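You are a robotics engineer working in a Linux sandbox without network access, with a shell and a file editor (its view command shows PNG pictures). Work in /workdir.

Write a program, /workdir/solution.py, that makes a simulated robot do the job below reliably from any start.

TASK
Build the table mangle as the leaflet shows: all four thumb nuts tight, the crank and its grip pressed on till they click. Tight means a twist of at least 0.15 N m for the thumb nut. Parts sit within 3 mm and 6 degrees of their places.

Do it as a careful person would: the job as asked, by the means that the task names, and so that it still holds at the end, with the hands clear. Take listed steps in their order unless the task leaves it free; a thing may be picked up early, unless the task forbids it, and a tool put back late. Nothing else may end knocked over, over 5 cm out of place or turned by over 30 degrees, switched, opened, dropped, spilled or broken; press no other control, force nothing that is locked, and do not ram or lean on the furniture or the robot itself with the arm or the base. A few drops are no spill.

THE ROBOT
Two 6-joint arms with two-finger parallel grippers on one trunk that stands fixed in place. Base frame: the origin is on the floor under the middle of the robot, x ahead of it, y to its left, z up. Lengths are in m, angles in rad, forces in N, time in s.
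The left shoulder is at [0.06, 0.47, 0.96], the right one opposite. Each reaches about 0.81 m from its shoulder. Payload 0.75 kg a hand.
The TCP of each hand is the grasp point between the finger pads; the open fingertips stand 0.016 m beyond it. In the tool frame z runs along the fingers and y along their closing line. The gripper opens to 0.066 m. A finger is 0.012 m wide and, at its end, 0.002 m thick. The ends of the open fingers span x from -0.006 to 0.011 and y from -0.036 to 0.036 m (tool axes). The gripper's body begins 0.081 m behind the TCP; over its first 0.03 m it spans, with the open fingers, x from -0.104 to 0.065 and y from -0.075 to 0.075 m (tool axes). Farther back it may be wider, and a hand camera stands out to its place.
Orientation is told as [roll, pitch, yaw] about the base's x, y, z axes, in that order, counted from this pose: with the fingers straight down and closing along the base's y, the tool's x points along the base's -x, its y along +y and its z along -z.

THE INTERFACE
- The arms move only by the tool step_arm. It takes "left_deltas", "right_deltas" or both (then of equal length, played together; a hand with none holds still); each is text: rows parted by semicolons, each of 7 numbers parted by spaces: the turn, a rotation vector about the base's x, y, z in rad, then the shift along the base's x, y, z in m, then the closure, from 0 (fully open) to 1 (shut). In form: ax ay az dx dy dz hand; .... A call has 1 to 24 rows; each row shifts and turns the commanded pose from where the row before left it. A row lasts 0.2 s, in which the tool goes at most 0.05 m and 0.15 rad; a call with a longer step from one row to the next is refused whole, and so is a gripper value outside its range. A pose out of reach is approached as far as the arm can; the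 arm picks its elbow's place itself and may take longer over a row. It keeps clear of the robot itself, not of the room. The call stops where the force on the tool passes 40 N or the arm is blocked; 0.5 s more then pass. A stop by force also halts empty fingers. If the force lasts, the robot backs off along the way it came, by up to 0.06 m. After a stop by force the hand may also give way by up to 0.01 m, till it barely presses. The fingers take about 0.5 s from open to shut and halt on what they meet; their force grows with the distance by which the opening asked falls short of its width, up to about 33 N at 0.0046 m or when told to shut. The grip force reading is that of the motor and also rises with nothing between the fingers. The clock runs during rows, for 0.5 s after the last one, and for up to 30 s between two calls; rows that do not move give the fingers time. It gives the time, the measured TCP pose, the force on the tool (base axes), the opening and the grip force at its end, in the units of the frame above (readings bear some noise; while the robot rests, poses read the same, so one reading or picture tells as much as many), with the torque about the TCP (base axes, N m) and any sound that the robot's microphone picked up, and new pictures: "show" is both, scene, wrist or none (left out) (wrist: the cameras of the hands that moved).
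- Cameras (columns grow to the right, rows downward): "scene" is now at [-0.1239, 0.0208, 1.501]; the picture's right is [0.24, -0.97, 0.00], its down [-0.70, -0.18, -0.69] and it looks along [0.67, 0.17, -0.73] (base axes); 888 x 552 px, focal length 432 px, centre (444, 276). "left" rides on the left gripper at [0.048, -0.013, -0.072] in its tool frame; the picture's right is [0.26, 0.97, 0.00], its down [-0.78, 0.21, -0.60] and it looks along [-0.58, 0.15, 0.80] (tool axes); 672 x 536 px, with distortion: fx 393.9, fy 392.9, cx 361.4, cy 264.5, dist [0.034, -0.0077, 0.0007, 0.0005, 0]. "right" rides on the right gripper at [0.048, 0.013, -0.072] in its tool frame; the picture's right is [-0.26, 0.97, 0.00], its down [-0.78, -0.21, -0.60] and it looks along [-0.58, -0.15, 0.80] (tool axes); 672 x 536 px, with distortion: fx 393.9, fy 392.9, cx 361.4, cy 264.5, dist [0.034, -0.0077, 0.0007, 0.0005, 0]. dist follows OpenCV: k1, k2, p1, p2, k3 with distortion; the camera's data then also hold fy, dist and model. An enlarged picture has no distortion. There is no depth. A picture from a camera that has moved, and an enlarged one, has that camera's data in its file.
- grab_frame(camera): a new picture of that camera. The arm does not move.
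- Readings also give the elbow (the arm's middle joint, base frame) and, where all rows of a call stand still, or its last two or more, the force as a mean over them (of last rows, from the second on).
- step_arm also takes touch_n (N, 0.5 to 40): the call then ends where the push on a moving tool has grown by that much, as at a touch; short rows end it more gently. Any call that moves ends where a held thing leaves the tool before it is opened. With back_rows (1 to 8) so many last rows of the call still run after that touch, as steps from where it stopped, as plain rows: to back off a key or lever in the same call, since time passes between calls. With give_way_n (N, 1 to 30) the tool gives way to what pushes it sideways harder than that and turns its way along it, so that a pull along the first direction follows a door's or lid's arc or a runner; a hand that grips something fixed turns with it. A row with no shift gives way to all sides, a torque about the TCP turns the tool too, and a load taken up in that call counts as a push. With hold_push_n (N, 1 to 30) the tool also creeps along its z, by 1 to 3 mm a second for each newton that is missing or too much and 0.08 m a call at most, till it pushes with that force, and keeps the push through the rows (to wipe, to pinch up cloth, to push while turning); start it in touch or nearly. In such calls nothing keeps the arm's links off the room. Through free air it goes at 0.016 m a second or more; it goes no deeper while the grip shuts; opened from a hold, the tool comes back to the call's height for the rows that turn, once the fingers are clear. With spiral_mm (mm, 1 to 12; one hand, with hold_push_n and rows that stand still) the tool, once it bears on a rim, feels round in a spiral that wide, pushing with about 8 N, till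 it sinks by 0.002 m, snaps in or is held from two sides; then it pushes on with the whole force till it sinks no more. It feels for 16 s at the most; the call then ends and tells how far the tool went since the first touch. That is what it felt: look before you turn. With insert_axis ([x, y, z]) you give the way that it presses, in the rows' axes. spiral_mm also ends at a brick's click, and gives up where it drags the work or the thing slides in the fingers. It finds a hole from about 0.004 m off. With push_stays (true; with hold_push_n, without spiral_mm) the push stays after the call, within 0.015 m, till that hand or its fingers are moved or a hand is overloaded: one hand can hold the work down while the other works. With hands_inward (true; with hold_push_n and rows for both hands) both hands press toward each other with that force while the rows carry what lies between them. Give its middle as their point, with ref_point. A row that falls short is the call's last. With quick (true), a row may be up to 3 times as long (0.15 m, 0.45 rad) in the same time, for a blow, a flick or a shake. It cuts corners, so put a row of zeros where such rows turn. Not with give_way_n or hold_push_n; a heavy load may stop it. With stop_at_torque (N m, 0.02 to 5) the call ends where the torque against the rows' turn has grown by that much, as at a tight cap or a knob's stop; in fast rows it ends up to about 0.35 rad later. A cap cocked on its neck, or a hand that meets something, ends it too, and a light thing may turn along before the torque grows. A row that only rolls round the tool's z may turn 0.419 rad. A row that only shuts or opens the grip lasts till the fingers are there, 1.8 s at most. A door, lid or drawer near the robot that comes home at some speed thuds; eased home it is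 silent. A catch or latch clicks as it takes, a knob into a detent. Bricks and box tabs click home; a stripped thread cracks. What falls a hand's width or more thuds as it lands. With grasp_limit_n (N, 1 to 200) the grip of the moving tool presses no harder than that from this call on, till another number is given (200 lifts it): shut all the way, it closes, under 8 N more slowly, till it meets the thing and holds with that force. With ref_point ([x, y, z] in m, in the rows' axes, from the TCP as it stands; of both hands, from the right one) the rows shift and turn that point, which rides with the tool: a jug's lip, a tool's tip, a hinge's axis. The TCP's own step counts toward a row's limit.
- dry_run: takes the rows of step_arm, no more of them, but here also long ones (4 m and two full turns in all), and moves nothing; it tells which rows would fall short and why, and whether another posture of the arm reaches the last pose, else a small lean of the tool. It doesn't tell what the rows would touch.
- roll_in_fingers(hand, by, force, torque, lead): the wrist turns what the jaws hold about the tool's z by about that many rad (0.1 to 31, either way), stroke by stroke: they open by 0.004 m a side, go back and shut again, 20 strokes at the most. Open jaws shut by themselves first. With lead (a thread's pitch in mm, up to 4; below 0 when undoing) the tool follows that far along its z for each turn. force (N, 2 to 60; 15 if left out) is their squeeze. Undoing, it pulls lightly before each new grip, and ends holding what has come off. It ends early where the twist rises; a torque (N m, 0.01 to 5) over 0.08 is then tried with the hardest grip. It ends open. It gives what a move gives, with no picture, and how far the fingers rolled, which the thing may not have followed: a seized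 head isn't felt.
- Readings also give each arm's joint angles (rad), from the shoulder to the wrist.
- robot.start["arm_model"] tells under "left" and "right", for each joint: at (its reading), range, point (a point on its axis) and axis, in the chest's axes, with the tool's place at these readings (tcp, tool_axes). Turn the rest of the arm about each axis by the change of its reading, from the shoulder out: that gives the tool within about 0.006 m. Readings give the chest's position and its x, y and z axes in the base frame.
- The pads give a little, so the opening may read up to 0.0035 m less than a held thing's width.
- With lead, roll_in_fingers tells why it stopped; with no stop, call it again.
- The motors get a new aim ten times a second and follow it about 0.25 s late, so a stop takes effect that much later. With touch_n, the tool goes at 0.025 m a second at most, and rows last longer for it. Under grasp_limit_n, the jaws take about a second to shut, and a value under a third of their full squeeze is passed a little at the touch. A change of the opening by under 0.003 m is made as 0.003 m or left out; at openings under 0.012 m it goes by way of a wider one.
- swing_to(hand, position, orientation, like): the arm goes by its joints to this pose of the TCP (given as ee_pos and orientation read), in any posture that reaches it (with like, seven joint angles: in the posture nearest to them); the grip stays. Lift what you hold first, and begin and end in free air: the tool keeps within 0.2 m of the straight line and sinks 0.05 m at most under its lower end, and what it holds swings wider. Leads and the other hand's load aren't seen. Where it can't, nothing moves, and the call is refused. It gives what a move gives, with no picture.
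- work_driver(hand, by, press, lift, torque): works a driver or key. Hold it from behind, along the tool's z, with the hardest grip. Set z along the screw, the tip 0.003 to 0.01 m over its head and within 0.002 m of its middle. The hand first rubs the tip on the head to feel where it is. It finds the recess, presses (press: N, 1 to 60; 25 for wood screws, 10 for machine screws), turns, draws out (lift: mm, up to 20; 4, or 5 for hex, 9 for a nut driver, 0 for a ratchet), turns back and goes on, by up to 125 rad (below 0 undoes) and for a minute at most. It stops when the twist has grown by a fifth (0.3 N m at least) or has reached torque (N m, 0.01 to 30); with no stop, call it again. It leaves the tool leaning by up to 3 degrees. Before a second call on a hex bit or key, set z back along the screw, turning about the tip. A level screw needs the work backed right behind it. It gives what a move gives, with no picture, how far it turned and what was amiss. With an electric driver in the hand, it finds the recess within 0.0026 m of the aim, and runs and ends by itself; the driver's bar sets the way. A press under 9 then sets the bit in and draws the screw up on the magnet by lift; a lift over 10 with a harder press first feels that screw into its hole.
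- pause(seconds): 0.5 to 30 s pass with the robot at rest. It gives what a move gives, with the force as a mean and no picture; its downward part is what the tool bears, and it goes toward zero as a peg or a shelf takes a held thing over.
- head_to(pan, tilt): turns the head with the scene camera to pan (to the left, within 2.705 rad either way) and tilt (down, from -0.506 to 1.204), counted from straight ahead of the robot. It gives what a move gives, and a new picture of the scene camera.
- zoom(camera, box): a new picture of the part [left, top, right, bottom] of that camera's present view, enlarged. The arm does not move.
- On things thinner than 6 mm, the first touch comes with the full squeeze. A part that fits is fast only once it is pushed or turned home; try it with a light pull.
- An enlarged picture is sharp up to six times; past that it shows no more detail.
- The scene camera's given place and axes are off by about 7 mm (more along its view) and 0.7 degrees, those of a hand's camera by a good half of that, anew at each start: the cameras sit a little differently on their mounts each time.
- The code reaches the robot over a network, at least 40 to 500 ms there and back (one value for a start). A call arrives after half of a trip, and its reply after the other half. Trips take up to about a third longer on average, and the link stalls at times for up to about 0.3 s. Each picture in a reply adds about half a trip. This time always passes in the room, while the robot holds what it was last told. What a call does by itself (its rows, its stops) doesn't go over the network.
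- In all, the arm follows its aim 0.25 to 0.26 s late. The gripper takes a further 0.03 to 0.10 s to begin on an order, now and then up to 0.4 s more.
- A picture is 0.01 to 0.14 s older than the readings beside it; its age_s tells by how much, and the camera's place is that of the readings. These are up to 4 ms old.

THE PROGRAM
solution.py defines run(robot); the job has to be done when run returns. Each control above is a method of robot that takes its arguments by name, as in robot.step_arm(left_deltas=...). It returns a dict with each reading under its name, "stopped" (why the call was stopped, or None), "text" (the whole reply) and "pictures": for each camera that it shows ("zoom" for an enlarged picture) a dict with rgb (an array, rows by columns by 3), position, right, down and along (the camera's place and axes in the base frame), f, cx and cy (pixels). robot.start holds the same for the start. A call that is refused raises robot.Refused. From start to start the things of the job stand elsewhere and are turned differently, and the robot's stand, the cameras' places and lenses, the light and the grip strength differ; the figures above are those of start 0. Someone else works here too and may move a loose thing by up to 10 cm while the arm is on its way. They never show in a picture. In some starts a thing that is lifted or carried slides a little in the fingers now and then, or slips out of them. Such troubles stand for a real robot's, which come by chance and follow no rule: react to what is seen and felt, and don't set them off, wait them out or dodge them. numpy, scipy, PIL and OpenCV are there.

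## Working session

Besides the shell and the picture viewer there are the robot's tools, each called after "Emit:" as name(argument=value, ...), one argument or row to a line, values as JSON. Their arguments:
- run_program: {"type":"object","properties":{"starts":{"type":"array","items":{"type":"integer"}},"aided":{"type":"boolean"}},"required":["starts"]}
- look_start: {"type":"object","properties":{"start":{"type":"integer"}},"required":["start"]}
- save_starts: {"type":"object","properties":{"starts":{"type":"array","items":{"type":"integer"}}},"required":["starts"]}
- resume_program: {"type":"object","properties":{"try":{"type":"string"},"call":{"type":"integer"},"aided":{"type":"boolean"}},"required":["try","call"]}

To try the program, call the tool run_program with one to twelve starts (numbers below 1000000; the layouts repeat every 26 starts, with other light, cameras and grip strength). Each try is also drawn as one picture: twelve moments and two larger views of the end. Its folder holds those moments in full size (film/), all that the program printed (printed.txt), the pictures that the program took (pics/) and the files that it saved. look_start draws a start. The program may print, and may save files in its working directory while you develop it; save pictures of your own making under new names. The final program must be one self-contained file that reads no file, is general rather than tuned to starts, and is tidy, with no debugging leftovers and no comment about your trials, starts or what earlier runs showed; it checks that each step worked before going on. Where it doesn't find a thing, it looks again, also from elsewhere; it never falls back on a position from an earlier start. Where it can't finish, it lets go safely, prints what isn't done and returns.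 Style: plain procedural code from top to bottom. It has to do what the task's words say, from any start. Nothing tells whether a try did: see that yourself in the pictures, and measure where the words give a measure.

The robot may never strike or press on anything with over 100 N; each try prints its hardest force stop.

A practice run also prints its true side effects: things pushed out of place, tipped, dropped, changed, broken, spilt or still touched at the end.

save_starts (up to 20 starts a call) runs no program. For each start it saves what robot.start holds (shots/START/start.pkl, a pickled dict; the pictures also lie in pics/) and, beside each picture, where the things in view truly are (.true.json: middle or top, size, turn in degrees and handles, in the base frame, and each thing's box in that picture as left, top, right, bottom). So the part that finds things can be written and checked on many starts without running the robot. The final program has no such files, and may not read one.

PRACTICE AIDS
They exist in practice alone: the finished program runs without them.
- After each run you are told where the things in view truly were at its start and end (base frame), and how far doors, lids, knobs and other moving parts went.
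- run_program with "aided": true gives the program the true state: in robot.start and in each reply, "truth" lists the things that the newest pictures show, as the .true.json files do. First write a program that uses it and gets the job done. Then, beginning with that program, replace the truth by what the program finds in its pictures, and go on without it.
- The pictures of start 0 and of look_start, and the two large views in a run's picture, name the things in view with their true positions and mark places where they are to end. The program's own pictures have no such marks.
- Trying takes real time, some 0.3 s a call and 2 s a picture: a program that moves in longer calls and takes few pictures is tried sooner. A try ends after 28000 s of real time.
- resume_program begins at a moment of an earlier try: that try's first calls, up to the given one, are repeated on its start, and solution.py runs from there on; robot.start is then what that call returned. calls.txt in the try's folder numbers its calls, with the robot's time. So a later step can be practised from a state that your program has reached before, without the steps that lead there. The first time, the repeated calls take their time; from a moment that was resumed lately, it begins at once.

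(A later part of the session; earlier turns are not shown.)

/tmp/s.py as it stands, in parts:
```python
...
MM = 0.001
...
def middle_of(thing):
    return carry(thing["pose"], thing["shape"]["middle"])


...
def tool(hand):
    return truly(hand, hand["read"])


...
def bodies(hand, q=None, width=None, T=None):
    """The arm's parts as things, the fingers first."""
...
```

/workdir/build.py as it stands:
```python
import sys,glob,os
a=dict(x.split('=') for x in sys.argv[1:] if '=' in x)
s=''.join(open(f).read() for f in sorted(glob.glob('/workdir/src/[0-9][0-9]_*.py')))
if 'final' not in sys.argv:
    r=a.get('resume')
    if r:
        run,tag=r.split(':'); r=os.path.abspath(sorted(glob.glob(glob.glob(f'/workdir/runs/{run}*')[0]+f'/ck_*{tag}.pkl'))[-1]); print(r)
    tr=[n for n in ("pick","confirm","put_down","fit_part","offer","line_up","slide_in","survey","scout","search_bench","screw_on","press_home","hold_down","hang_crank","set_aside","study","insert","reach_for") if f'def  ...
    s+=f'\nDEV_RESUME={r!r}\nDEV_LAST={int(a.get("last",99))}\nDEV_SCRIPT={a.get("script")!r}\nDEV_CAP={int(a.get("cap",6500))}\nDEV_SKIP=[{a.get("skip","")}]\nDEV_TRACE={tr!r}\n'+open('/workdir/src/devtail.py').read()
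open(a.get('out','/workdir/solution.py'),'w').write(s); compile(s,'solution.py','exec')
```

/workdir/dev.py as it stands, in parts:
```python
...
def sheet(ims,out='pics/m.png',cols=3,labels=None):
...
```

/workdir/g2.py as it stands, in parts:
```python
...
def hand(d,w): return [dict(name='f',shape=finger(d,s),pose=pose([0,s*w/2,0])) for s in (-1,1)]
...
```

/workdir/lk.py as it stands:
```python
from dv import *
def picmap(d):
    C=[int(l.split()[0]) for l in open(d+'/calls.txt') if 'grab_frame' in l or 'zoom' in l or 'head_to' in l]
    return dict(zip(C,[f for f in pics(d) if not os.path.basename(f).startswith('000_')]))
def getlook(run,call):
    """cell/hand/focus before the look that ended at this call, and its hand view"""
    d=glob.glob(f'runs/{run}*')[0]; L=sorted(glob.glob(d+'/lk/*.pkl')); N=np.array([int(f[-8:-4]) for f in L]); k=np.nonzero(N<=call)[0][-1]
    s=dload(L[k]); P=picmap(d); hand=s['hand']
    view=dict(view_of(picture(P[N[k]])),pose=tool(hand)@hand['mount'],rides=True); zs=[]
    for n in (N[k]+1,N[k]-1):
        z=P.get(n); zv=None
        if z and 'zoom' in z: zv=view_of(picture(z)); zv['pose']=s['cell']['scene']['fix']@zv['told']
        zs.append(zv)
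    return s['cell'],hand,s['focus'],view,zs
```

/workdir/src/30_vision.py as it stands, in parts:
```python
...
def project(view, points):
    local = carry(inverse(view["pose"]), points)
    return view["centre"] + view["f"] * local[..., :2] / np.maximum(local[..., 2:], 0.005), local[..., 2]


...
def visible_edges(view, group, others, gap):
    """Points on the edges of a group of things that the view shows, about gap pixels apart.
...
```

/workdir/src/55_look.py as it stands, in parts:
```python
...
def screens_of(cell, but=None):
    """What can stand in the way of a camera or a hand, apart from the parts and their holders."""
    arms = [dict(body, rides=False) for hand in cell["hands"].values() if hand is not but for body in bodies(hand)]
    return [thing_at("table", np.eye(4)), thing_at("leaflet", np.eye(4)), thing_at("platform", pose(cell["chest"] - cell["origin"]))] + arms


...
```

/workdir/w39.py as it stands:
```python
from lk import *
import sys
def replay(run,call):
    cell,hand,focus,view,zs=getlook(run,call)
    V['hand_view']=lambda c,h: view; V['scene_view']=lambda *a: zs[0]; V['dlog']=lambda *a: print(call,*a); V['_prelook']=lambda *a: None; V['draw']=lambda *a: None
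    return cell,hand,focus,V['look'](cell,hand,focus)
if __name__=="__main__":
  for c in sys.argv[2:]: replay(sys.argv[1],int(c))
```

View /workdir/pics/m.png

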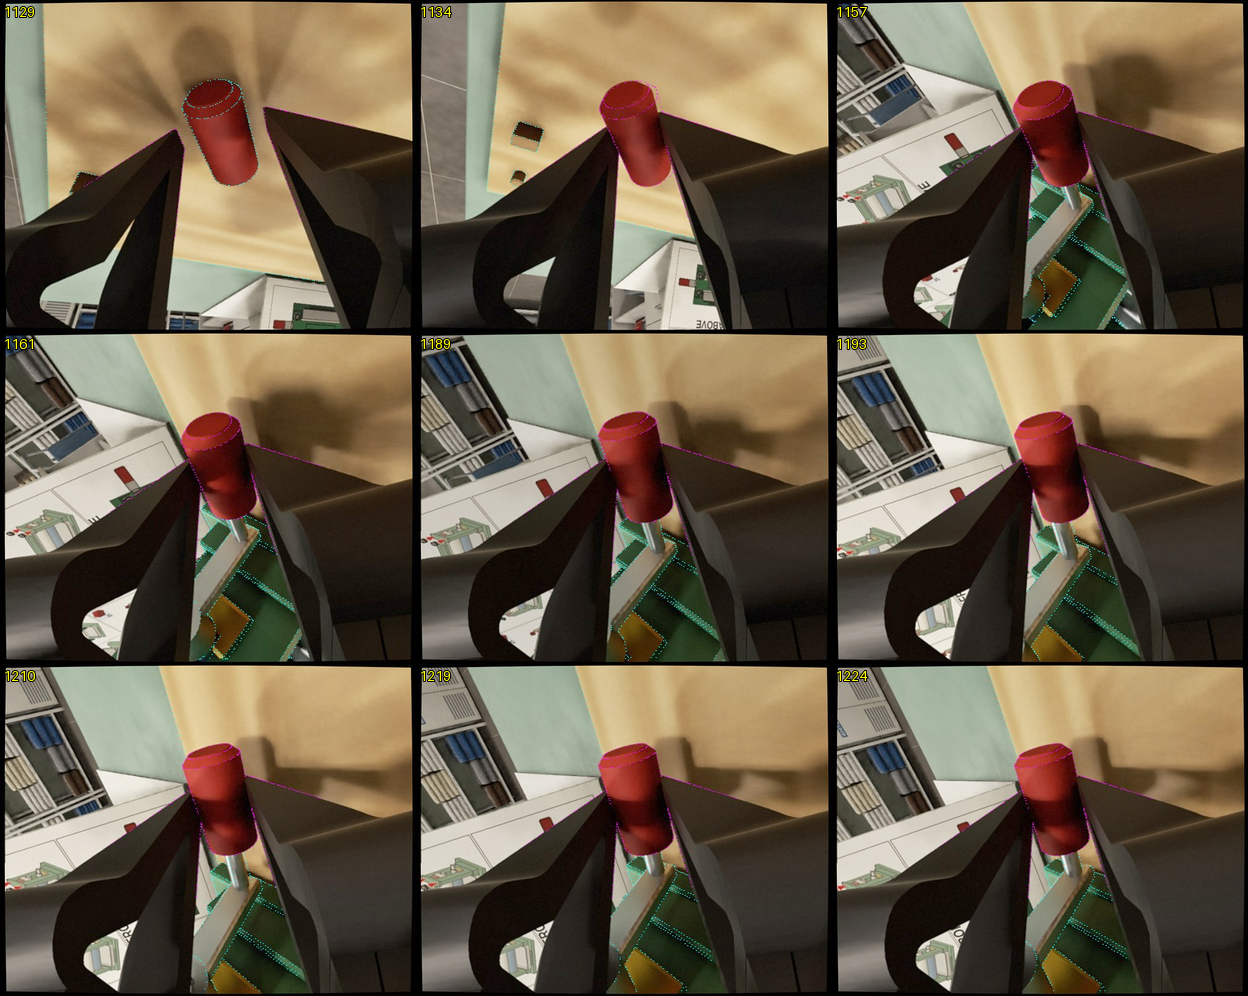

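```bash
cd /workdir && cat > w40.py <<'E'
from w39 import *
from PIL import ImageDraw
def crop(view,things,others,point,half_mm,size=400,dots=True):
    px,depth=project(view,point); h=half_mm*MM*view['f']/depth; s=size/(2*h)
    im=Image.fromarray(view['rgb']).point(lambda v:255*(v/255)**.7).transform((size,size),Image.EXTENT,(px[0]+.5-h,px[1]+.5-h,px[0]+.5+h,px[1]+.5+h),Image.BICUBIC); dr=ImageDraw.Draw(im)
    pts,_,_,own=visible_edges(view,things,others,7/s)
    for (u,v),o in zip((project(view,pts)[0]-px+h)*s,own):
        if dots: dr.rectangle([u-.5,v-.5,u+.5,v+.5],fill=(255,255,0) if things[o].get('rides') else (0,255,255))
    return im
if __name__=="__main__":
  ims=[];lab=[]; H=float(os.environ.get('H',35))
  for a in sys.argv[2:]:
    c,h,f,view,zs=getlook(sys.argv[1],int(a)); cell,hand,focus,v=replay(sys.argv[1],int(a))
    p=hand['held']['pose'][:3,3] if hand['held'] else middle_of(focus[0])
    ims.append(crop(v,cell['things']+bodies(hand,T=tool(hand))[:2],screens_of(cell,hand),p,H)); lab.append(a)
    if zs[0]: ims.append(crop(zs[0],cell['things']+bodies(hand,T=tool(hand))[:2],screens_of(cell),p,H)); lab.append(a)
  sheet(ims,cols=4,labels=lab); os.system('rm -rf ov lk log.txt')
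E
python w40.py 031_start174 1157 1161 1189 1193 1210 1219
```

```text
1157 look r 1.0s [ 0.1 -0.   0.3] [-0.1  0.  -0. ] | held 0.66/148 [-0.1 -0.   0.2] [-0.1 -0.1  0.2] | crank 0.63/143 [-0. -0.  0.] [-0.   0.1 -0.1]
1161 look r 1.1s [-0.3 -0.3 -0. ] [-0.1 -0.  -0. ] | held 0.65/148 [ 0.2 -0.  -0.3] [-0.2 -1.7  0.3] | crank 0.68/144 [ 1.9 -0.1  0.3] [-0.1 -4.1 -0. ]
1189 look r 0.9s [-0.2 -0.  -0.2] [ 0.  0. -0.] | held 0.64/133 [-0.   0.   0.1] [ 0.  -0.1 -0.1] | crank 0.65/140 [ 0. -0.  0.] [0. 0. 0.]
1193 look r 0.9s [ 0.1  0.4 -0.2] [-0.1  0.1 -0.1] | held 0.68/133 [0. 0. 0.] [ 0.1 -1.1 -0.1] | crank 0.71/131 [ 1.7 -0.2  0.1] [-0.3 -3.5  0. ]
1210 look r 0.8s [ 0.1  0.2 -0.4] [ 0.1 -0.  -0.1] | held 0.65/127 [-0.  0.  0.] [ 0.   0.1 -0. ] | crank 0.55/122 [ 0.1 -0.1 -0.1] [-0.1  0.  -0.1]
1219 look r 0.8s [ 0.2 -0.1 -0.1] [ 0.1  0.1 -0. ] | held 0.64/124 [ 0. -0. -0.] [ 0.1 -0.1 -0.1] | crank 0.59/108 [-0.5  0.1 -0.2] [0.2 1.5 0. ]
```

View /workdir/pics/m.png

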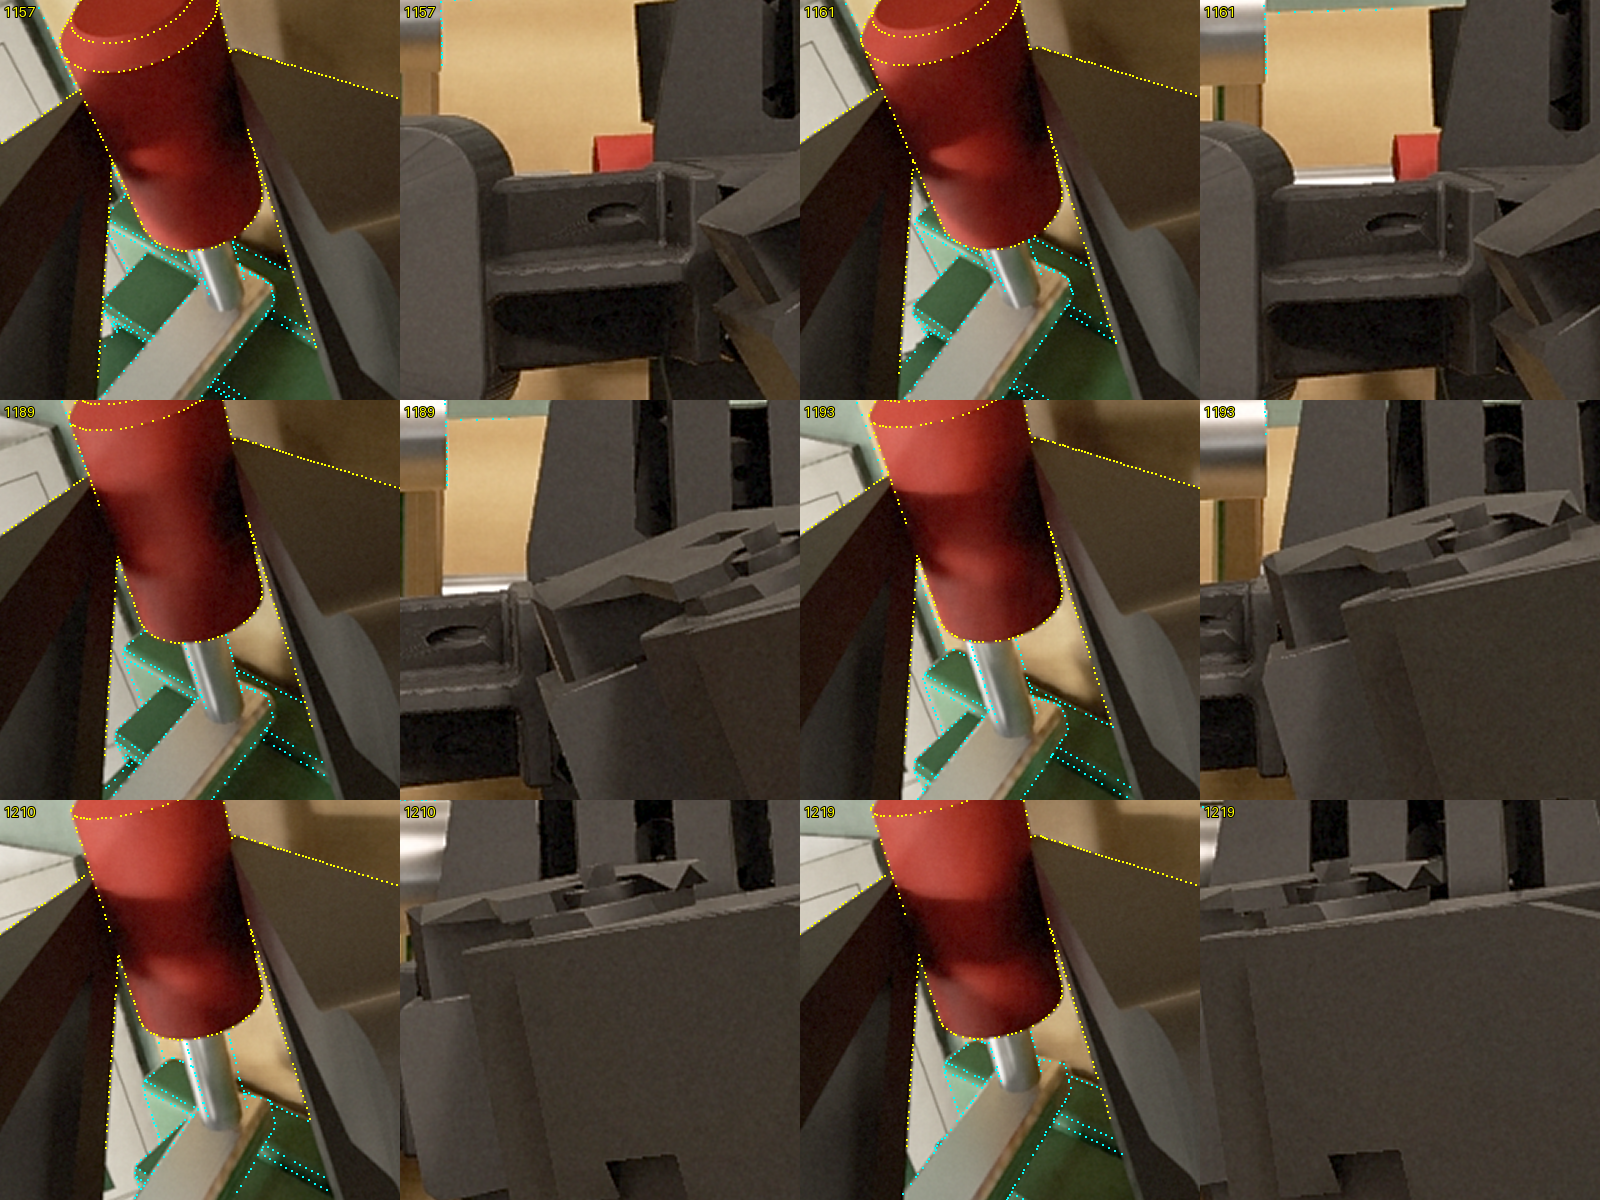

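```bash
cd /workdir && wc -l src/*.py && python chk.py | grep -v "unused local\|undefined top" ; ls runs | tail -12
```

```text
   211 src/10_math.py
    93 src/20_models.py
    81 src/25_parts.py
   298 src/30_vision.py
   207 src/40_find.py
   289 src/50_arm.py
   152 src/55_look.py
   271 src/60_plan.py
   166 src/70_survey.py
   161 src/80_handle.py
   109 src/83_nuts.py
   159 src/84_crank.py
   303 src/85_mount.py
    24 src/99_run.py
   117 src/devtail.py
    93 src/exp.py
    35 src/explib.py
    33 src/kin0.py
  2802 total
unused []
2525 lines
029_start105
029_start107
029_start116
029_start127
030_start105
030_start130
030_start137
030_start152
031_start156
031_start170
031_start174
031_start181
```

```bash
cd /workdir && cat src/84_crank.py src/85_mount.py src/99_run.py
```

```text
# ---------------------------------------------------------------- the crank's swing

def play_of(thing):
    """The covariance of a mounted thing's step. The crank may also swing round its hub."""
    if thing["name"] != "crank":
        return 25 * BASE_DRIFT if thing["name"] == "base" else spread((0.5, 0.5, 0.2), 0.4)
    axis = thing["pose"][:3, 1]
    swing = np.r_[np.cross(axis, middle_of(thing) - thing["pose"][:3, 3]), axis] * 3 * DEG
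    return spread((0.5, 1.2, 0.5), 0.5) + np.outer(swing, swing)


def crank_seat(cell):
    """The crank's pose on the drive roller, its arm hanging straight down."""
    roller_pose = cell["mounted"]["drive roller", 0]["pose"]
    return pose(carry(roller_pose, -115 * MM * Y), turn_between(Y, roller_pose[:3, 1]))


def swing_of(crank):
    return np.arctan2(crank["pose"][0, 2], crank["pose"][2, 2])


def swung(crank, angle):
    """The crank, turned on round its hub by an angle."""
    crank = dict(crank, pose=crank["pose"] @ pose(R=turn(angle * Y)))
    return dict(crank, cov=play_of(crank))


def side_stances():
    """Orientations of the tool whose fingers close across the rollers' axis, and how far each tilts along that axis."""
    return [(turn(lean * Y) @ turn(tilt * X) @ turn(side * np.pi / 2 * Z) @ FINGERS_DOWN, tilt, side)
            for lean, tilt, side in product(np.arange(-70, 61, 5) * DEG, np.arange(0, 85, 7) * DEG, BOTH)]


def find_swing(cell, crank):
    """Finds from the side and from the head how the mounted crank stands: where it and the mangle behind it explain most edges."""
    hand, hanging = cell["hands"]["right"], dict(crank, pose=crank_seat(cell))
    turns = [(R, 4 * angle_between(R @ hand["mount"][:3, 2], Y - 0.25 * Z) ** 2) for R, _, _ in side_stances()]
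    side_view = scout(cell, hand, carry(hanging["pose"], -22 * MM * Y), 0.2, turns)
    views = [dict(mangle_view(cell, (-180, -20)), screens=screens_of(cell)[3:])] + [side_view] * bool(side_view)
    built = [thing for thing in without(cell["things"], crank) if thing.get("mounted") or thing["name"] == "base"]
    others = without(cell["things"], crank, *built) + screens_of(cell)[:3]
    fits = sorted((match(views, [swung(hanging, angle)], built + others, None, (6, 4), gap=4.0) for angle in np.arange(-180, 180, 4) * DEG), key=evidence)
    fit = max(fits[-24:], key=lambda fit: evidence(match(views, fit["things"] + fixed(built), others, None, (4,), gap=4.0)) - 0.3 * fit["strain"])
    crank.update(pose=fit["things"][0]["pose"], cov=fit["covs"][1] + 0.1 * play_of(fit["things"][0]), score=fit["score"])


def crank_stance(cell, crank, handle, width):
    """A hand, the crank's poses along its arc toward the bottom, and the tool's poses that carry its handle there."""
    obstacles, swing = without(cell["things"], crank) + screens_of(cell)[:3], swing_of(crank)
    for part_way, room in ((1, 2.5 * MM), (0.5, 2.5 * MM), (1, MM), (0.5, MM), (0.25, MM)):
        stages, options = [swung(crank, -share * swing) for share in np.linspace(0, part_way, 3 + int(part_way * abs(swing) / 0.1))], []
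        for hand, (R, tilt, side) in product(cell["hands"].values(), side_stances()):
            poses = np.array([pose(carry(stage["pose"], handle) + R @ (4 * MM * Z - TIP), R) for stage in stages])
            options.append((posture_cost(hand, np.r_[poses, backed(poses[[0, -1]], HOVER)], 0).max() + abs(tilt - 0.5) - 0.3 * side, hand, poses))
        for cost, hand, poses in sorted(options, key=lambda option: option[0]):
            if cost < NEVER and all(room_at(hand, T, width + 8 * MM, obstacles + [stage]) > room for T, stage in zip(poses, stages)):
                return hand, stages, poses
    return None, None, None


def hang_crank(cell, tolerance):
    """Turns the crank by its pin, or by its grip, till its arm points straight down. False if it doesn't get there."""
    crank = cell["mounted"]["crank", 0]
    handle, width = ((PIN - 26 * Y) * MM, 22 * MM) if ("grip", 0) in cell["mounted"] else ((PIN - 17 * Y) * MM, 7.8 * MM)
    for _ in range(5):
        hand, stages, poses = crank_stance(cell, crank, handle, width) if abs(swing_of(crank)) > tolerance else (None, None, None)
        if hand is None:
            break
        crank["cov"] = play_of(crank)
        if reach_for(cell, hand, crank, inverse(crank["pose"]) @ poses[0], width):
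            opening, start = hand["width"], carry(crank["pose"], handle)
            angles = np.linspace(0, swing_of(stages[-1]) - swing_of(crank), len(stages))[1:]
            set_fingers(cell, hand, width - 3 * MM)
            arc = [pose(carry(swung(crank, angle)["pose"], handle) - start) @ tool(hand) for angle in angles]
            trace(cell, hand, arc, contact=True)
            settle(cell, hand, arc[-1], 0.8 * MM, TIP, 0.005, Y)
            let_go(cell, hand, opening)
            crank.update(swung(crank, angles[-1]))
            withdraw(cell, hand)
        find_swing(cell, crank)
    return abs(swing_of(crank)) <= tolerance


# ---------------------------------------------------------------- pressing the crank and its grip home

# In mm: the middle of each one's outer face, and how wide the fingers stand to press on it, clear of the crank's bore.
FACES = {"crank": (np.array([0, -22, 0]), 13), "grip": (np.array([0, -40, 0]), 4)}


def on_face(part, R, gap):
    """The tool's pose, turned by R, that has its fingertips so far off a part's outer face."""
    leading = TIP + 5 * MM * X * np.clip(4 * R[1, 0], -1, 1)
    return pose(carry(part["pose"], FACES[part["name"]][0] * MM - gap * Y) - R @ leading, R)


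def pressing_stance(cell, part):
    """The hand that presses on a part's outer face, and its orientation: as nearly along the axis as its reach allows."""
    obstacles, width, options = without(cell["things"], part) + screens_of(cell)[:3], FACES[part["name"]][1] * MM, []
    for hand, (R, tilt, _) in product(cell["hands"].values(), side_stances()):
        poses = np.array([on_face(part, R, gap * MM) for gap in (-12, 5, 30)])
        options.append((posture_cost(hand, poses, 0).max() - 4 * np.sin(tilt), hand, R, poses))
    for cost, hand, R, poses in sorted(options, key=lambda option: option[0]):
        if cost < NEVER / 2 and room_at(hand, poses[1], width, [part]) > 3.5 * MM and all(room_at(hand, T, width, obstacles) > 3 * MM for T in poses[1:]):
            return hand, R
    return None, None


def hold_down(cell, hand):
    """Sets a hand's fingertips on the top bar and presses, so that the mangle can't slide."""
    bar, obstacles = cell["mounted"]["top bar", 0], obstacles_for(cell, hand)
    point = middle_of(bar) + np.array([0, -35 * hand["sign"], 13]) * MM
    poses = [pose(point - R @ TIP, R) for R, tilt, _ in side_stances() if tilt == 0]
    for T in sorted(poses, key=lambda T: posture_cost(hand, pose(HOVER * Z) @ T, 0)):
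        if posture_cost(hand, np.array([T, pose(HOVER * Z) @ T]), 0).max() < NEVER and room_at(hand, pose(10 * MM * Z) @ T, 0, obstacles) > 3 * MM:
            set_fingers(cell, hand, 0.0)
            if travel(cell, hand, reachable(hand, pose(HOVER * Z) @ T)) and look(cell, hand):
                glide(cell, hand, pose(8 * MM * Z) @ T)
                settle(cell, hand, pose(6 * MM * Z) @ T, 1.5 * MM)
                glide(cell, hand, T, 3 * MM, contact=True)
                push(cell, hand, -18 * Z, point)
            return


def press(cell, hand, way, point, forces):
    """Presses a point of the tool against the way out of a seat, harder and harder, till the part clicks or gives way too far."""
    start = tool(hand)[:3, 3]
    for force in forces:
        if "snap" in cell["sounds"] or (start - tool(hand)[:3, 3]) @ way > 22 * MM or not push(cell, hand, -force * way, carry(tool(hand), point)):
            break
    relax(cell, hand)


def press_home(cell, part, attempts):
    """Presses a part that sits on its pin home with the fingertips. If it resists, the other hand holds the mangle down."""
    for attempt in range(attempts):
        hand, R = pressing_stance(cell, part) if "snap" not in cell["sounds"] else (None, None)
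        if hand is None:
            break
        helper, way = other_hand(cell, hand), -part["pose"][:3, 1]
        park(cell, helper)
        set_fingers(cell, hand, FACES[part["name"]][1] * MM)
        travel(cell, hand, reachable(hand, on_face(part, R, 30 * MM)))
        if attempt:
            mangle_view(cell, (-180, -20))
            part["cov"] = play_of(part) + spread((6 * (part["name"] == "grip"), 1, 1), 0.5)
            hold_down(cell, helper)
        for gap in (30, 12, 4, 4):
            glide(cell, hand, on_face(part, R, gap * MM), 6 * MM)
            look(cell, hand, [part])
        settle(cell, hand, on_face(part, R, 3 * MM), 0.8 * MM, TIP, 0.01, way)
        glide(cell, hand, on_face(part, R, -2 * MM), 2.5 * MM, contact=True)
        press(cell, hand, way, TIP, (range(6, 40, 4), (8, 16, 24, 40), (10, 18, 50))[attempt])
        glide(cell, hand, pose(way * 30 * MM) @ tool(hand), 6 * MM)
        if attempt:
            relax(cell, helper)
            glide(cell, helper, pose(HOVER * Z) @ tool(helper))
    return "snap" in cell["sounds"]


# ---------------------------------------------------------------- the leaflet's steps

# The part, the side (and the stud) it goes to, and the parts that guide it.
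STEPS = (
    [("drip pan", 0, [("base", 0)])]
    + [("frame", side, [("base", 0)]) for side in BOTH]
    + [("lower bearing", side, [("frame", side)]) for side in BOTH]
    + [(name, 0, [("frame", -1), ("frame", 1)]) for name in ("drive roller", "top roller")]
    + [("upper bearing", side, [("frame", side)]) for side in BOTH]
    + [("buffer", side, [("frame", side), ("upper bearing", side)]) for side in BOTH]
    + [("top bar", 0, [("frame", -1), ("frame", 1)])]
    + [("thumb nut", (side, stud), [("frame", side), ("top bar", 0)]) for stud in (1, -1) for side in BOTH]
    + [("crank", 0, [("drive roller", 0)]), ("grip", 0, [("crank", 0)])])

# In mm: how high a part sits on the frames, how far over its seat it enters its guides, where it is
# lined up anew on the way in, and how far over its seat it may be let go, the hand having no room lower down.
HEIGHTS = {"lower bearing": 36, "drive roller": 59.9, "top roller": 99.9, "upper bearing": 101.1, "buffer": 123.9, "top bar": 143}
DEPTHS = {"drip pan": 20, "frame": 20, "lower bearing": 107, "drive roller": 91, "top roller": 51, "upper bearing": 42, "buffer": 19,
          "top bar": 15, "thumb nut": 7.2, "crank": 18, "grip": 24.3}
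HALTS = {"drip pan": [8], "drive roller": [24], "buffer": [11.5]}
SHORTS = {"lower bearing": (36, 44, 54, 0), "upper bearing": (0, 9, 13, 18), "thumb nut": (5.5,), "drip pan": (3,), "top roller": (3,)}
# These have play in their seats, so they are lined up once more just before they are let go.
CENTRED = ("drip pan", "top roller")
PINCH_FORCES = (4, 8, 12)


def seat_of(cell, step):
    """Where a step's part belongs, going by the parts that guide it, and the way out of that seat."""
    name, place, guides = step
    poses = [cell["mounted"][guide]["pose"] for guide in guides]
    if name in ("drip pan", "frame"):
        return poses[0] @ spot(0, 95 * place, 16.2), Z
    if name == "thumb nut":
        return poses[0] @ spot(24 * place[1], 0, 150.8), poses[0][:3, 2]
    if name == "crank":
        return crank_seat(cell), -poses[0][:3, 1]
    if name == "grip":
        return pose(carry(poses[0], PIN * MM), turn_between(Y, poses[0][:3, 1])), -poses[0][:3, 1]
    if place:
        return poses[0] @ spot(0, 0, HEIGHTS[name]), poses[0][:3, 2]
    right, left = (carry(T, 145 * MM * Z) for T in poses)
    return pose((right + left) / 2 * [1, 1, 0] + (16.2 + HEIGHTS[name]) * MM * Z, turn_between(Y, unit((left - right) * [1, 1, 0]))), Z


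def goals_of(cell, step):
    """The poses in which a step's part may be let go. The crank may go on at a swing, but only held by its hub."""
    name, depth = step[0], DEPTHS[step[0]]
    seat, way = seat_of(cell, step)
    turns = KINDS[name]["same"] + ([turn(np.pi * Z) @ R for R in KINDS[name]["same"]] if name == "top roller" else [])
    turns = [(R, 0) for R in turns] + [(turn(side * swing * DEG * Y), 1 + swing / 120) for side in BOTH for swing in range(15, 140, 15) if name == "crank"]
    return [{"pose": pose(way * short * MM) @ seat @ pose(R=R), "way": way, "travel": (depth - short + 25) * MM, "cost": cost + 0.04 * short,
             "short": short * MM, "turn": pose(R=R), "width": 20 * MM * (name == "crank")} for R, cost in turns for short in SHORTS.get(name, [0])]


def height_over(cell, step, part):
    seat, way = seat_of(cell, step)
    return (part["pose"][:3, 3] - seat[:3, 3]) @ way


def aim_for(cell, hand, step, goal, height):
    """The tool's pose that puts the held part so high over its seat."""
    seat, way = seat_of(cell, step)
    return pose(way * height + goal.get("dither", 0)) @ seat @ goal["turn"] @ inverse(hand["grasp"])


def guides_of(cell, step):
    return [cell["mounted"][guide] for guide in step[2]]


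def loosen(guides, factor=1.0):
    """Takes it that mounted parts may have moved within their play."""
    for guide in guides:
        guide["cov"] = play_of(guide) * factor ** 2


def line_up(cell, hand, step, goal, height, tolerance, attempts):
    """Brings the held part in line with its seat, so high over it. False if the part is lost."""
    lever = np.clip(hand["held"]["shape"]["radius"], 0.03, 0.1)
    for attempt in range(attempts):
        target, mouth, way = aim_for(cell, hand, step, goal, height), hand["grasp"][:3, 3], seat_of(cell, step)[1]
        if norm(misfit(hand, target, mouth, lever, way)[1]) < tolerance + attempt * 0.12 * MM + 0.004 * lever:
            break
        settle(cell, hand, target, 0.8 * tolerance + 0.003 * lever, mouth, lever, way)
        if not still_held(cell, hand, guides_of(cell, step)):
            return False
    return True


def offer(cell, hand, step, goal):
    """Brings the held part to just outside its seat's mouth. False if the part is lost."""
    for gap, tolerance in ((12, 4), (3, 0.6)):
        height = (DEPTHS[step[0]] + gap) * MM
        glide(cell, hand, aim_for(cell, hand, step, goal, height), 6 * MM)
        if not still_held(cell, hand, guides_of(cell, step)) or not line_up(cell, hand, step, goal, height, tolerance * MM, 6):
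            return False
    return True


def off_line(cell, step, part):
    """How far the part's mouth lies to the side of the way into its seat."""
    seat, way = seat_of(cell, step)
    return norm(np.cross(part["pose"][:3, 3] - seat[:3, 3], way))


def rub(cell, hand, step, goal, height, radius):
    """Circles the held part round its aim while it bears lightly on a rim, so that it finds the mouth."""
    way, T = seat_of(cell, step)[1], aim_for(cell, hand, step, goal, height)
    shifts = [turn(way * 4 * np.pi * share) @ unit(np.cross(way, X)) * radius * min(1, 3 * share, 8 - 8 * share) for share in np.linspace(0, 1, 21)]
    trace(cell, hand, [pose(shift) @ T for shift in shifts], contact=True)


def slide_to(cell, hand, step, goal, height):
    """Slides the held part in to a height. Where it catches, it is circled, or eased off and tried a little to one side."""
    part, way = hand["held"], seat_of(cell, step)[1]
    pace = 2.5 * MM if height > (DEPTHS[step[0]] - 8) * MM or step[0] in PUSH_FITS else 5 * MM
    for attempt in range(4):
        now = height_over(cell, step, part)
        if attempt % 2:
            rub(cell, hand, step, goal, now - 2.5 * MM, (1 + 0.5 * attempt) * MM)
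        elif attempt:
            goal["tries"] = goal.get("tries", 0) + 1
            goal["dither"] = turn(way * 2.4 * goal["tries"]) @ unit(np.cross(way, X)) * min(0.4 * goal["tries"], 1.2) * MM
            glide(cell, hand, pose(way * 3 * MM) @ tool(hand), 2.5 * MM, contact=True)
            if not still_held(cell, hand, guides_of(cell, step)) or not line_up(cell, hand, step, goal, now + 2.5 * MM, 0.6 * MM, 3):
                return False
        glide(cell, hand, aim_for(cell, hand, step, goal, max(height, now - 10 * MM) - attempt * MM if attempt else height), pace, contact=True)
        if attempt and height_over(cell, step, part) < now - 6 * MM and now - 10 * MM > height:
            glide(cell, hand, aim_for(cell, hand, step, goal, height), pace, contact=True)
        relax(cell, hand)
        if step[0] == "grip":
            loosen(guides_of(cell, step), 1.5)
        if not still_held(cell, hand, guides_of(cell, step)):
            return False
        in_line = off_line(cell, step, part) < (1.3 if step[0] == "thumb nut" else 4.5) * MM
        if height_over(cell, step, part) < height + 4 * MM and in_line or "snap" in cell["sounds"]:
            return True
    return False


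def slide_in(cell, hand, step, goal):
    """Slides the held part from its seat's mouth to where it is to be let go. False if it catches."""
    name, halts = step[0], [halt * MM for halt in HALTS.get(step[0], [])]
    entry, end = (DEPTHS[name] - 10, MM) if name in PUSH_FITS else (DEPTHS[name] - 7, goal["short"] - 1.5 * MM * (name not in CENTRED))
    for height in [h for h in [entry * MM] + halts if h > end] + [end]:
        if not slide_to(cell, hand, step, goal, height):
            return bool(hand["held"]) and name in PUSH_FITS + ("buffer",) and height_over(cell, step, hand["held"]) < (6 if name == "buffer" else 9) * MM
        if height in halts and not line_up(cell, hand, step, goal, height, 0.9 * MM, 2):
            return False
    if name == "thumb nut":
        orbit(cell, hand, hand["held"], 0.7, MM)
    if name in PUSH_FITS:
        press(cell, hand, seat_of(cell, step)[1], hand["grasp"][:3, 3], PINCH_FORCES)
    return name not in CENTRED or line_up(cell, hand, step, goal, end, 0.45 * MM, 6)


def insert(cell, hand, step, goal):
    """Takes the held part to its seat and into it. False if it is lost or doesn't go in."""
    part, guides, depth = hand["held"], guides_of(cell, step), DEPTHS[step[0]]
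    cell["sounds"] = ""
    loosen(guides)
    q = reachable(hand, aim_for(cell, hand, step, goal, (depth + 25) * MM))
    if q is None or not travel(cell, hand, q) or not still_held(cell, hand, guides):
        return False
    for _ in range(2):
        if not offer(cell, hand, step, goal):
            return False
        if slide_in(cell, hand, step, goal):
            return True
        if hand["held"]:
            glide(cell, hand, pose(seat_of(cell, step)[1] * ((depth + 12) * MM - height_over(cell, step, part))) @ tool(hand), 5 * MM)
        loosen(guides, 2.0 if step[0] == "grip" else 1.0)
        if not hand["held"] or not still_held(cell, hand, guides):
            return False
    return False


def misplacement(cell, step, part):
    """The shift and the angle between a part and its seat."""
    seat, name = seat_of(cell, step)[0], step[0]
    seat = seat @ pose(R=turn(swing_of(part) * Y)) if name == "crank" else seat
    turns = [np.eye(3)] + [turn(np.pi * Z)] * (name == "top roller")
    return middle_of(part) - carry(seat, part["shape"]["middle"]), min(turn_apart(name, part["pose"][:3, :3], seat[:3, :3] @ R) for R in turns)


def seated(cell, step, part):
    """Whether a part that was let go sits well enough to go on. Pan and top roller have play, and are to lie in its middle."""
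    (shift, angle), name = misplacement(cell, step, part), step[0]
    part["checks"] = part.get("checks", 0) + 1
    if name == "thumb nut":
        return norm(shift[:2]) < 2.5 * MM and shift[2] < 9 * MM and angle < 10 * DEG
    if name == "buffer":
        shift[2] = max(0.0, shift[2] - 4 * MM)
    if name in CENTRED and part["checks"] < 5 and (norm(shift[:2]) > 2.3 * MM if name == "drip pan" else abs(shift[1]) > 1.4 * MM):
        return False
    return name in PUSH_FITS or (norm(shift) < 2.5 * MM and angle < 5 * DEG if part["checks"] < 3 else norm(shift) < 4.5 * MM and angle < 8 * DEG)


def find_in_seat(cell, hand, step, part):
    """Finds where on its way into the seat a part that was let go has stopped. False if the pictures don't show it there."""
    if part["name"] == "crank":
        find_swing(cell, part)
        return part["score"] > 0.25
    view, way = look(cell, hand, [part]), seat_of(cell, step)[1]
    if view and part["score"] < 0.5:
        others = without(cell["things"], part) + bodies(hand, T=tool(hand))[:2]
        fits = [search(view, [dict(part, pose=pose(way * height * MM) @ part["pose"])], others) for height in np.arange(4, DEPTHS[step[0]] + 4, 4)]
        best = max(fits, key=lambda fit: fit["score"])
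        if best["score"] > max(0.45, part["score"] + 0.15):
            part.update(pose=best["things"][0]["pose"], score=best["score"])
    if part["name"] in LONG_PARTS or view is None or part["score"] < 0.35:
        inspect(cell, [part])
    return part["score"] > 0.25


def fit_part(cell, hand, step, goal):
    """Puts the held part into its seat, lets go and checks how it sits."""
    part, name = hand["held"], step[0]
    if not insert(cell, hand, step, goal):
        return False
    let_go(cell, hand, opening_for(hand, tool(hand), hand["pinch"], obstacles_for(cell, hand))[0])
    seat, way = seat_of(cell, step)
    if name in CENTRED:
        part.update(pose=pose(misplacement(cell, step, part)[0] * [1, 1, 0]) @ seat, cov=spread((1.2, 1.5, 1), 0.8))
    elif name == "crank":
        part.update(swung(dict(part, pose=seat), swing_of(part)))
    else:
        part.update(pose=pose(way * 6 * MM * (name == "thumb nut")) @ seat, cov=spread(0.8, 0.8) + np.pad(np.outer(way, way), (0, 3)) * (2 * MM) ** 2)
    part["mounted"] = name in PUSH_FITS
    withdraw(cell, hand)
    found = find_in_seat(cell, hand, step, part)
    if name in PUSH_FITS:
        part["clicked"] = press_home(cell, part, 3 if found else 1)
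    if name == "crank":
        find_swing(cell, part)
    if not found and not part.get("clicked"):
        forget(cell, part)
        return False
    part["mounted"] = seated(cell, step, part)
    if part["mounted"] and name == "thumb nut" and not screw_on(cell, part) and not screw_on(cell, part):
        part["mounted"] = height_over(cell, step, part) < 4.8 * MM
    if part["mounted"]:
        part["cov"] = play_of(part)
        cell["mounted"][step[:2]] = part
    part["astray"] = not part["mounted"]
    return part["mounted"]


def is_doubtful(part):
    """Whether a loose part needs a closer look: it leans, showed poorly, or has eluded the fingers again and again."""
    misses = len(part.get("failed", []))
    if misses >= part.get("patience", 2):
        part.update(patience=misses + 2, studied=False, rating=0.0)
    return not part.get("studied") and not part.get("astray") and (part["leaning"] or part["rating"] < (0.4 if part["shape"]["radius"] < 0.05 else 0.3))


def do_step(cell, step):
    """Fetches a step's part and mounts it, trying again where something goes amiss."""
    name, setbacks = step[0], 0
    if name == "grip":
        hang_crank(cell, 10 * DEG)
    for _ in range(30):
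        holder = next((hand for hand in cell["hands"].values() if hand["held"]), None)
        if not loose_parts(cell, name):
            search_bench(cell, name)
        parts = [holder["held"]] if holder else [part for part in loose_parts(cell, name) if part.get("astray")] or loose_parts(cell, name)
        routes = [(route, part) for part in parts for route in [plan(cell, part, goals_of(cell, step))] if route]
        route, part = min(routes, key=lambda option: option[0]["cost"] + option[1]["leaning"], default=(None, None))
        doubtful = [] if holder else [part for part in ([part] if route else parts) if is_doubtful(part)]
        if doubtful:
            study(cell, doubtful[0])
        elif route and not holder:
            pick(cell, part, route)
        elif route and "turn" not in route["stop"]:
            put_down(cell, holder, route["stop"]["pose"])
        elif route and fit_part(cell, holder, step, route["stop"]):
            return True
        else:
            setbacks += 1
            if setbacks > 5:
                break
            if holder and holder["held"] and (not route or setbacks == 3):
                set_aside(cell, holder)
            elif not route and parts:
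                study(cell, parts[setbacks % len(parts)])
    return False


def finish(cell):
    """Hangs the crank, goes back to nuts that didn't get tight and looks the mangle over. Gives what is amiss."""
    crank, parts = cell["mounted"]["crank", 0], [cell["mounted"][step[:2]] for step in STEPS[:-1]]
    forget(cell, cell["mounted"]["grip", 0])
    crank["shape"] = SHAPES["crank with grip"]
    find_swing(cell, crank)
    amiss = ["the crank doesn't hang down"] * (not hang_crank(cell, 3 * DEG))
    amiss += ["the %s didn't click" % name for name in PUSH_FITS if not cell["mounted"][name, 0]["clicked"]]
    amiss += ["a thumb nut isn't tight" for nut in parts if not nut.get("tight", True) and not screw_on(cell, nut)]
    inspect(cell, parts)
    for step, part in zip(STEPS, parts):
        shift, angle = misplacement(cell, step, part)
        amiss += ["the %s seems to sit off its place" % step[0]] * bool(norm(shift) > 3 * MM or angle > 6 * DEG)
    return amiss


def build(cell):
    """Goes through the leaflet's steps. Gives what is amiss at the end."""
    for index, step in enumerate(STEPS):
        if not do_step(cell, step):
            return ["the %s isn't mounted" % later[0] for later in STEPS[index:]]
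    return finish(cell)


def run(robot):
    cell = set_up(robot)
    if cell is None:
        print("Not done: the bench wasn't found, so nothing is mounted.")
        return
    try:
        amiss = build(cell)
    except robot.Refused as refusal:
        amiss = ["the robot refused a move (%s)" % refusal] + ["the %s isn't mounted" % step[0] for step in STEPS if step[:2] not in cell["mounted"]]
    for hand in cell["hands"].values():
        if hand["held"]:
            set_aside(cell, hand)
        park(cell, hand)
    print("Not done: %s." % "; ".join(amiss) if amiss else "The mangle is built.")
```

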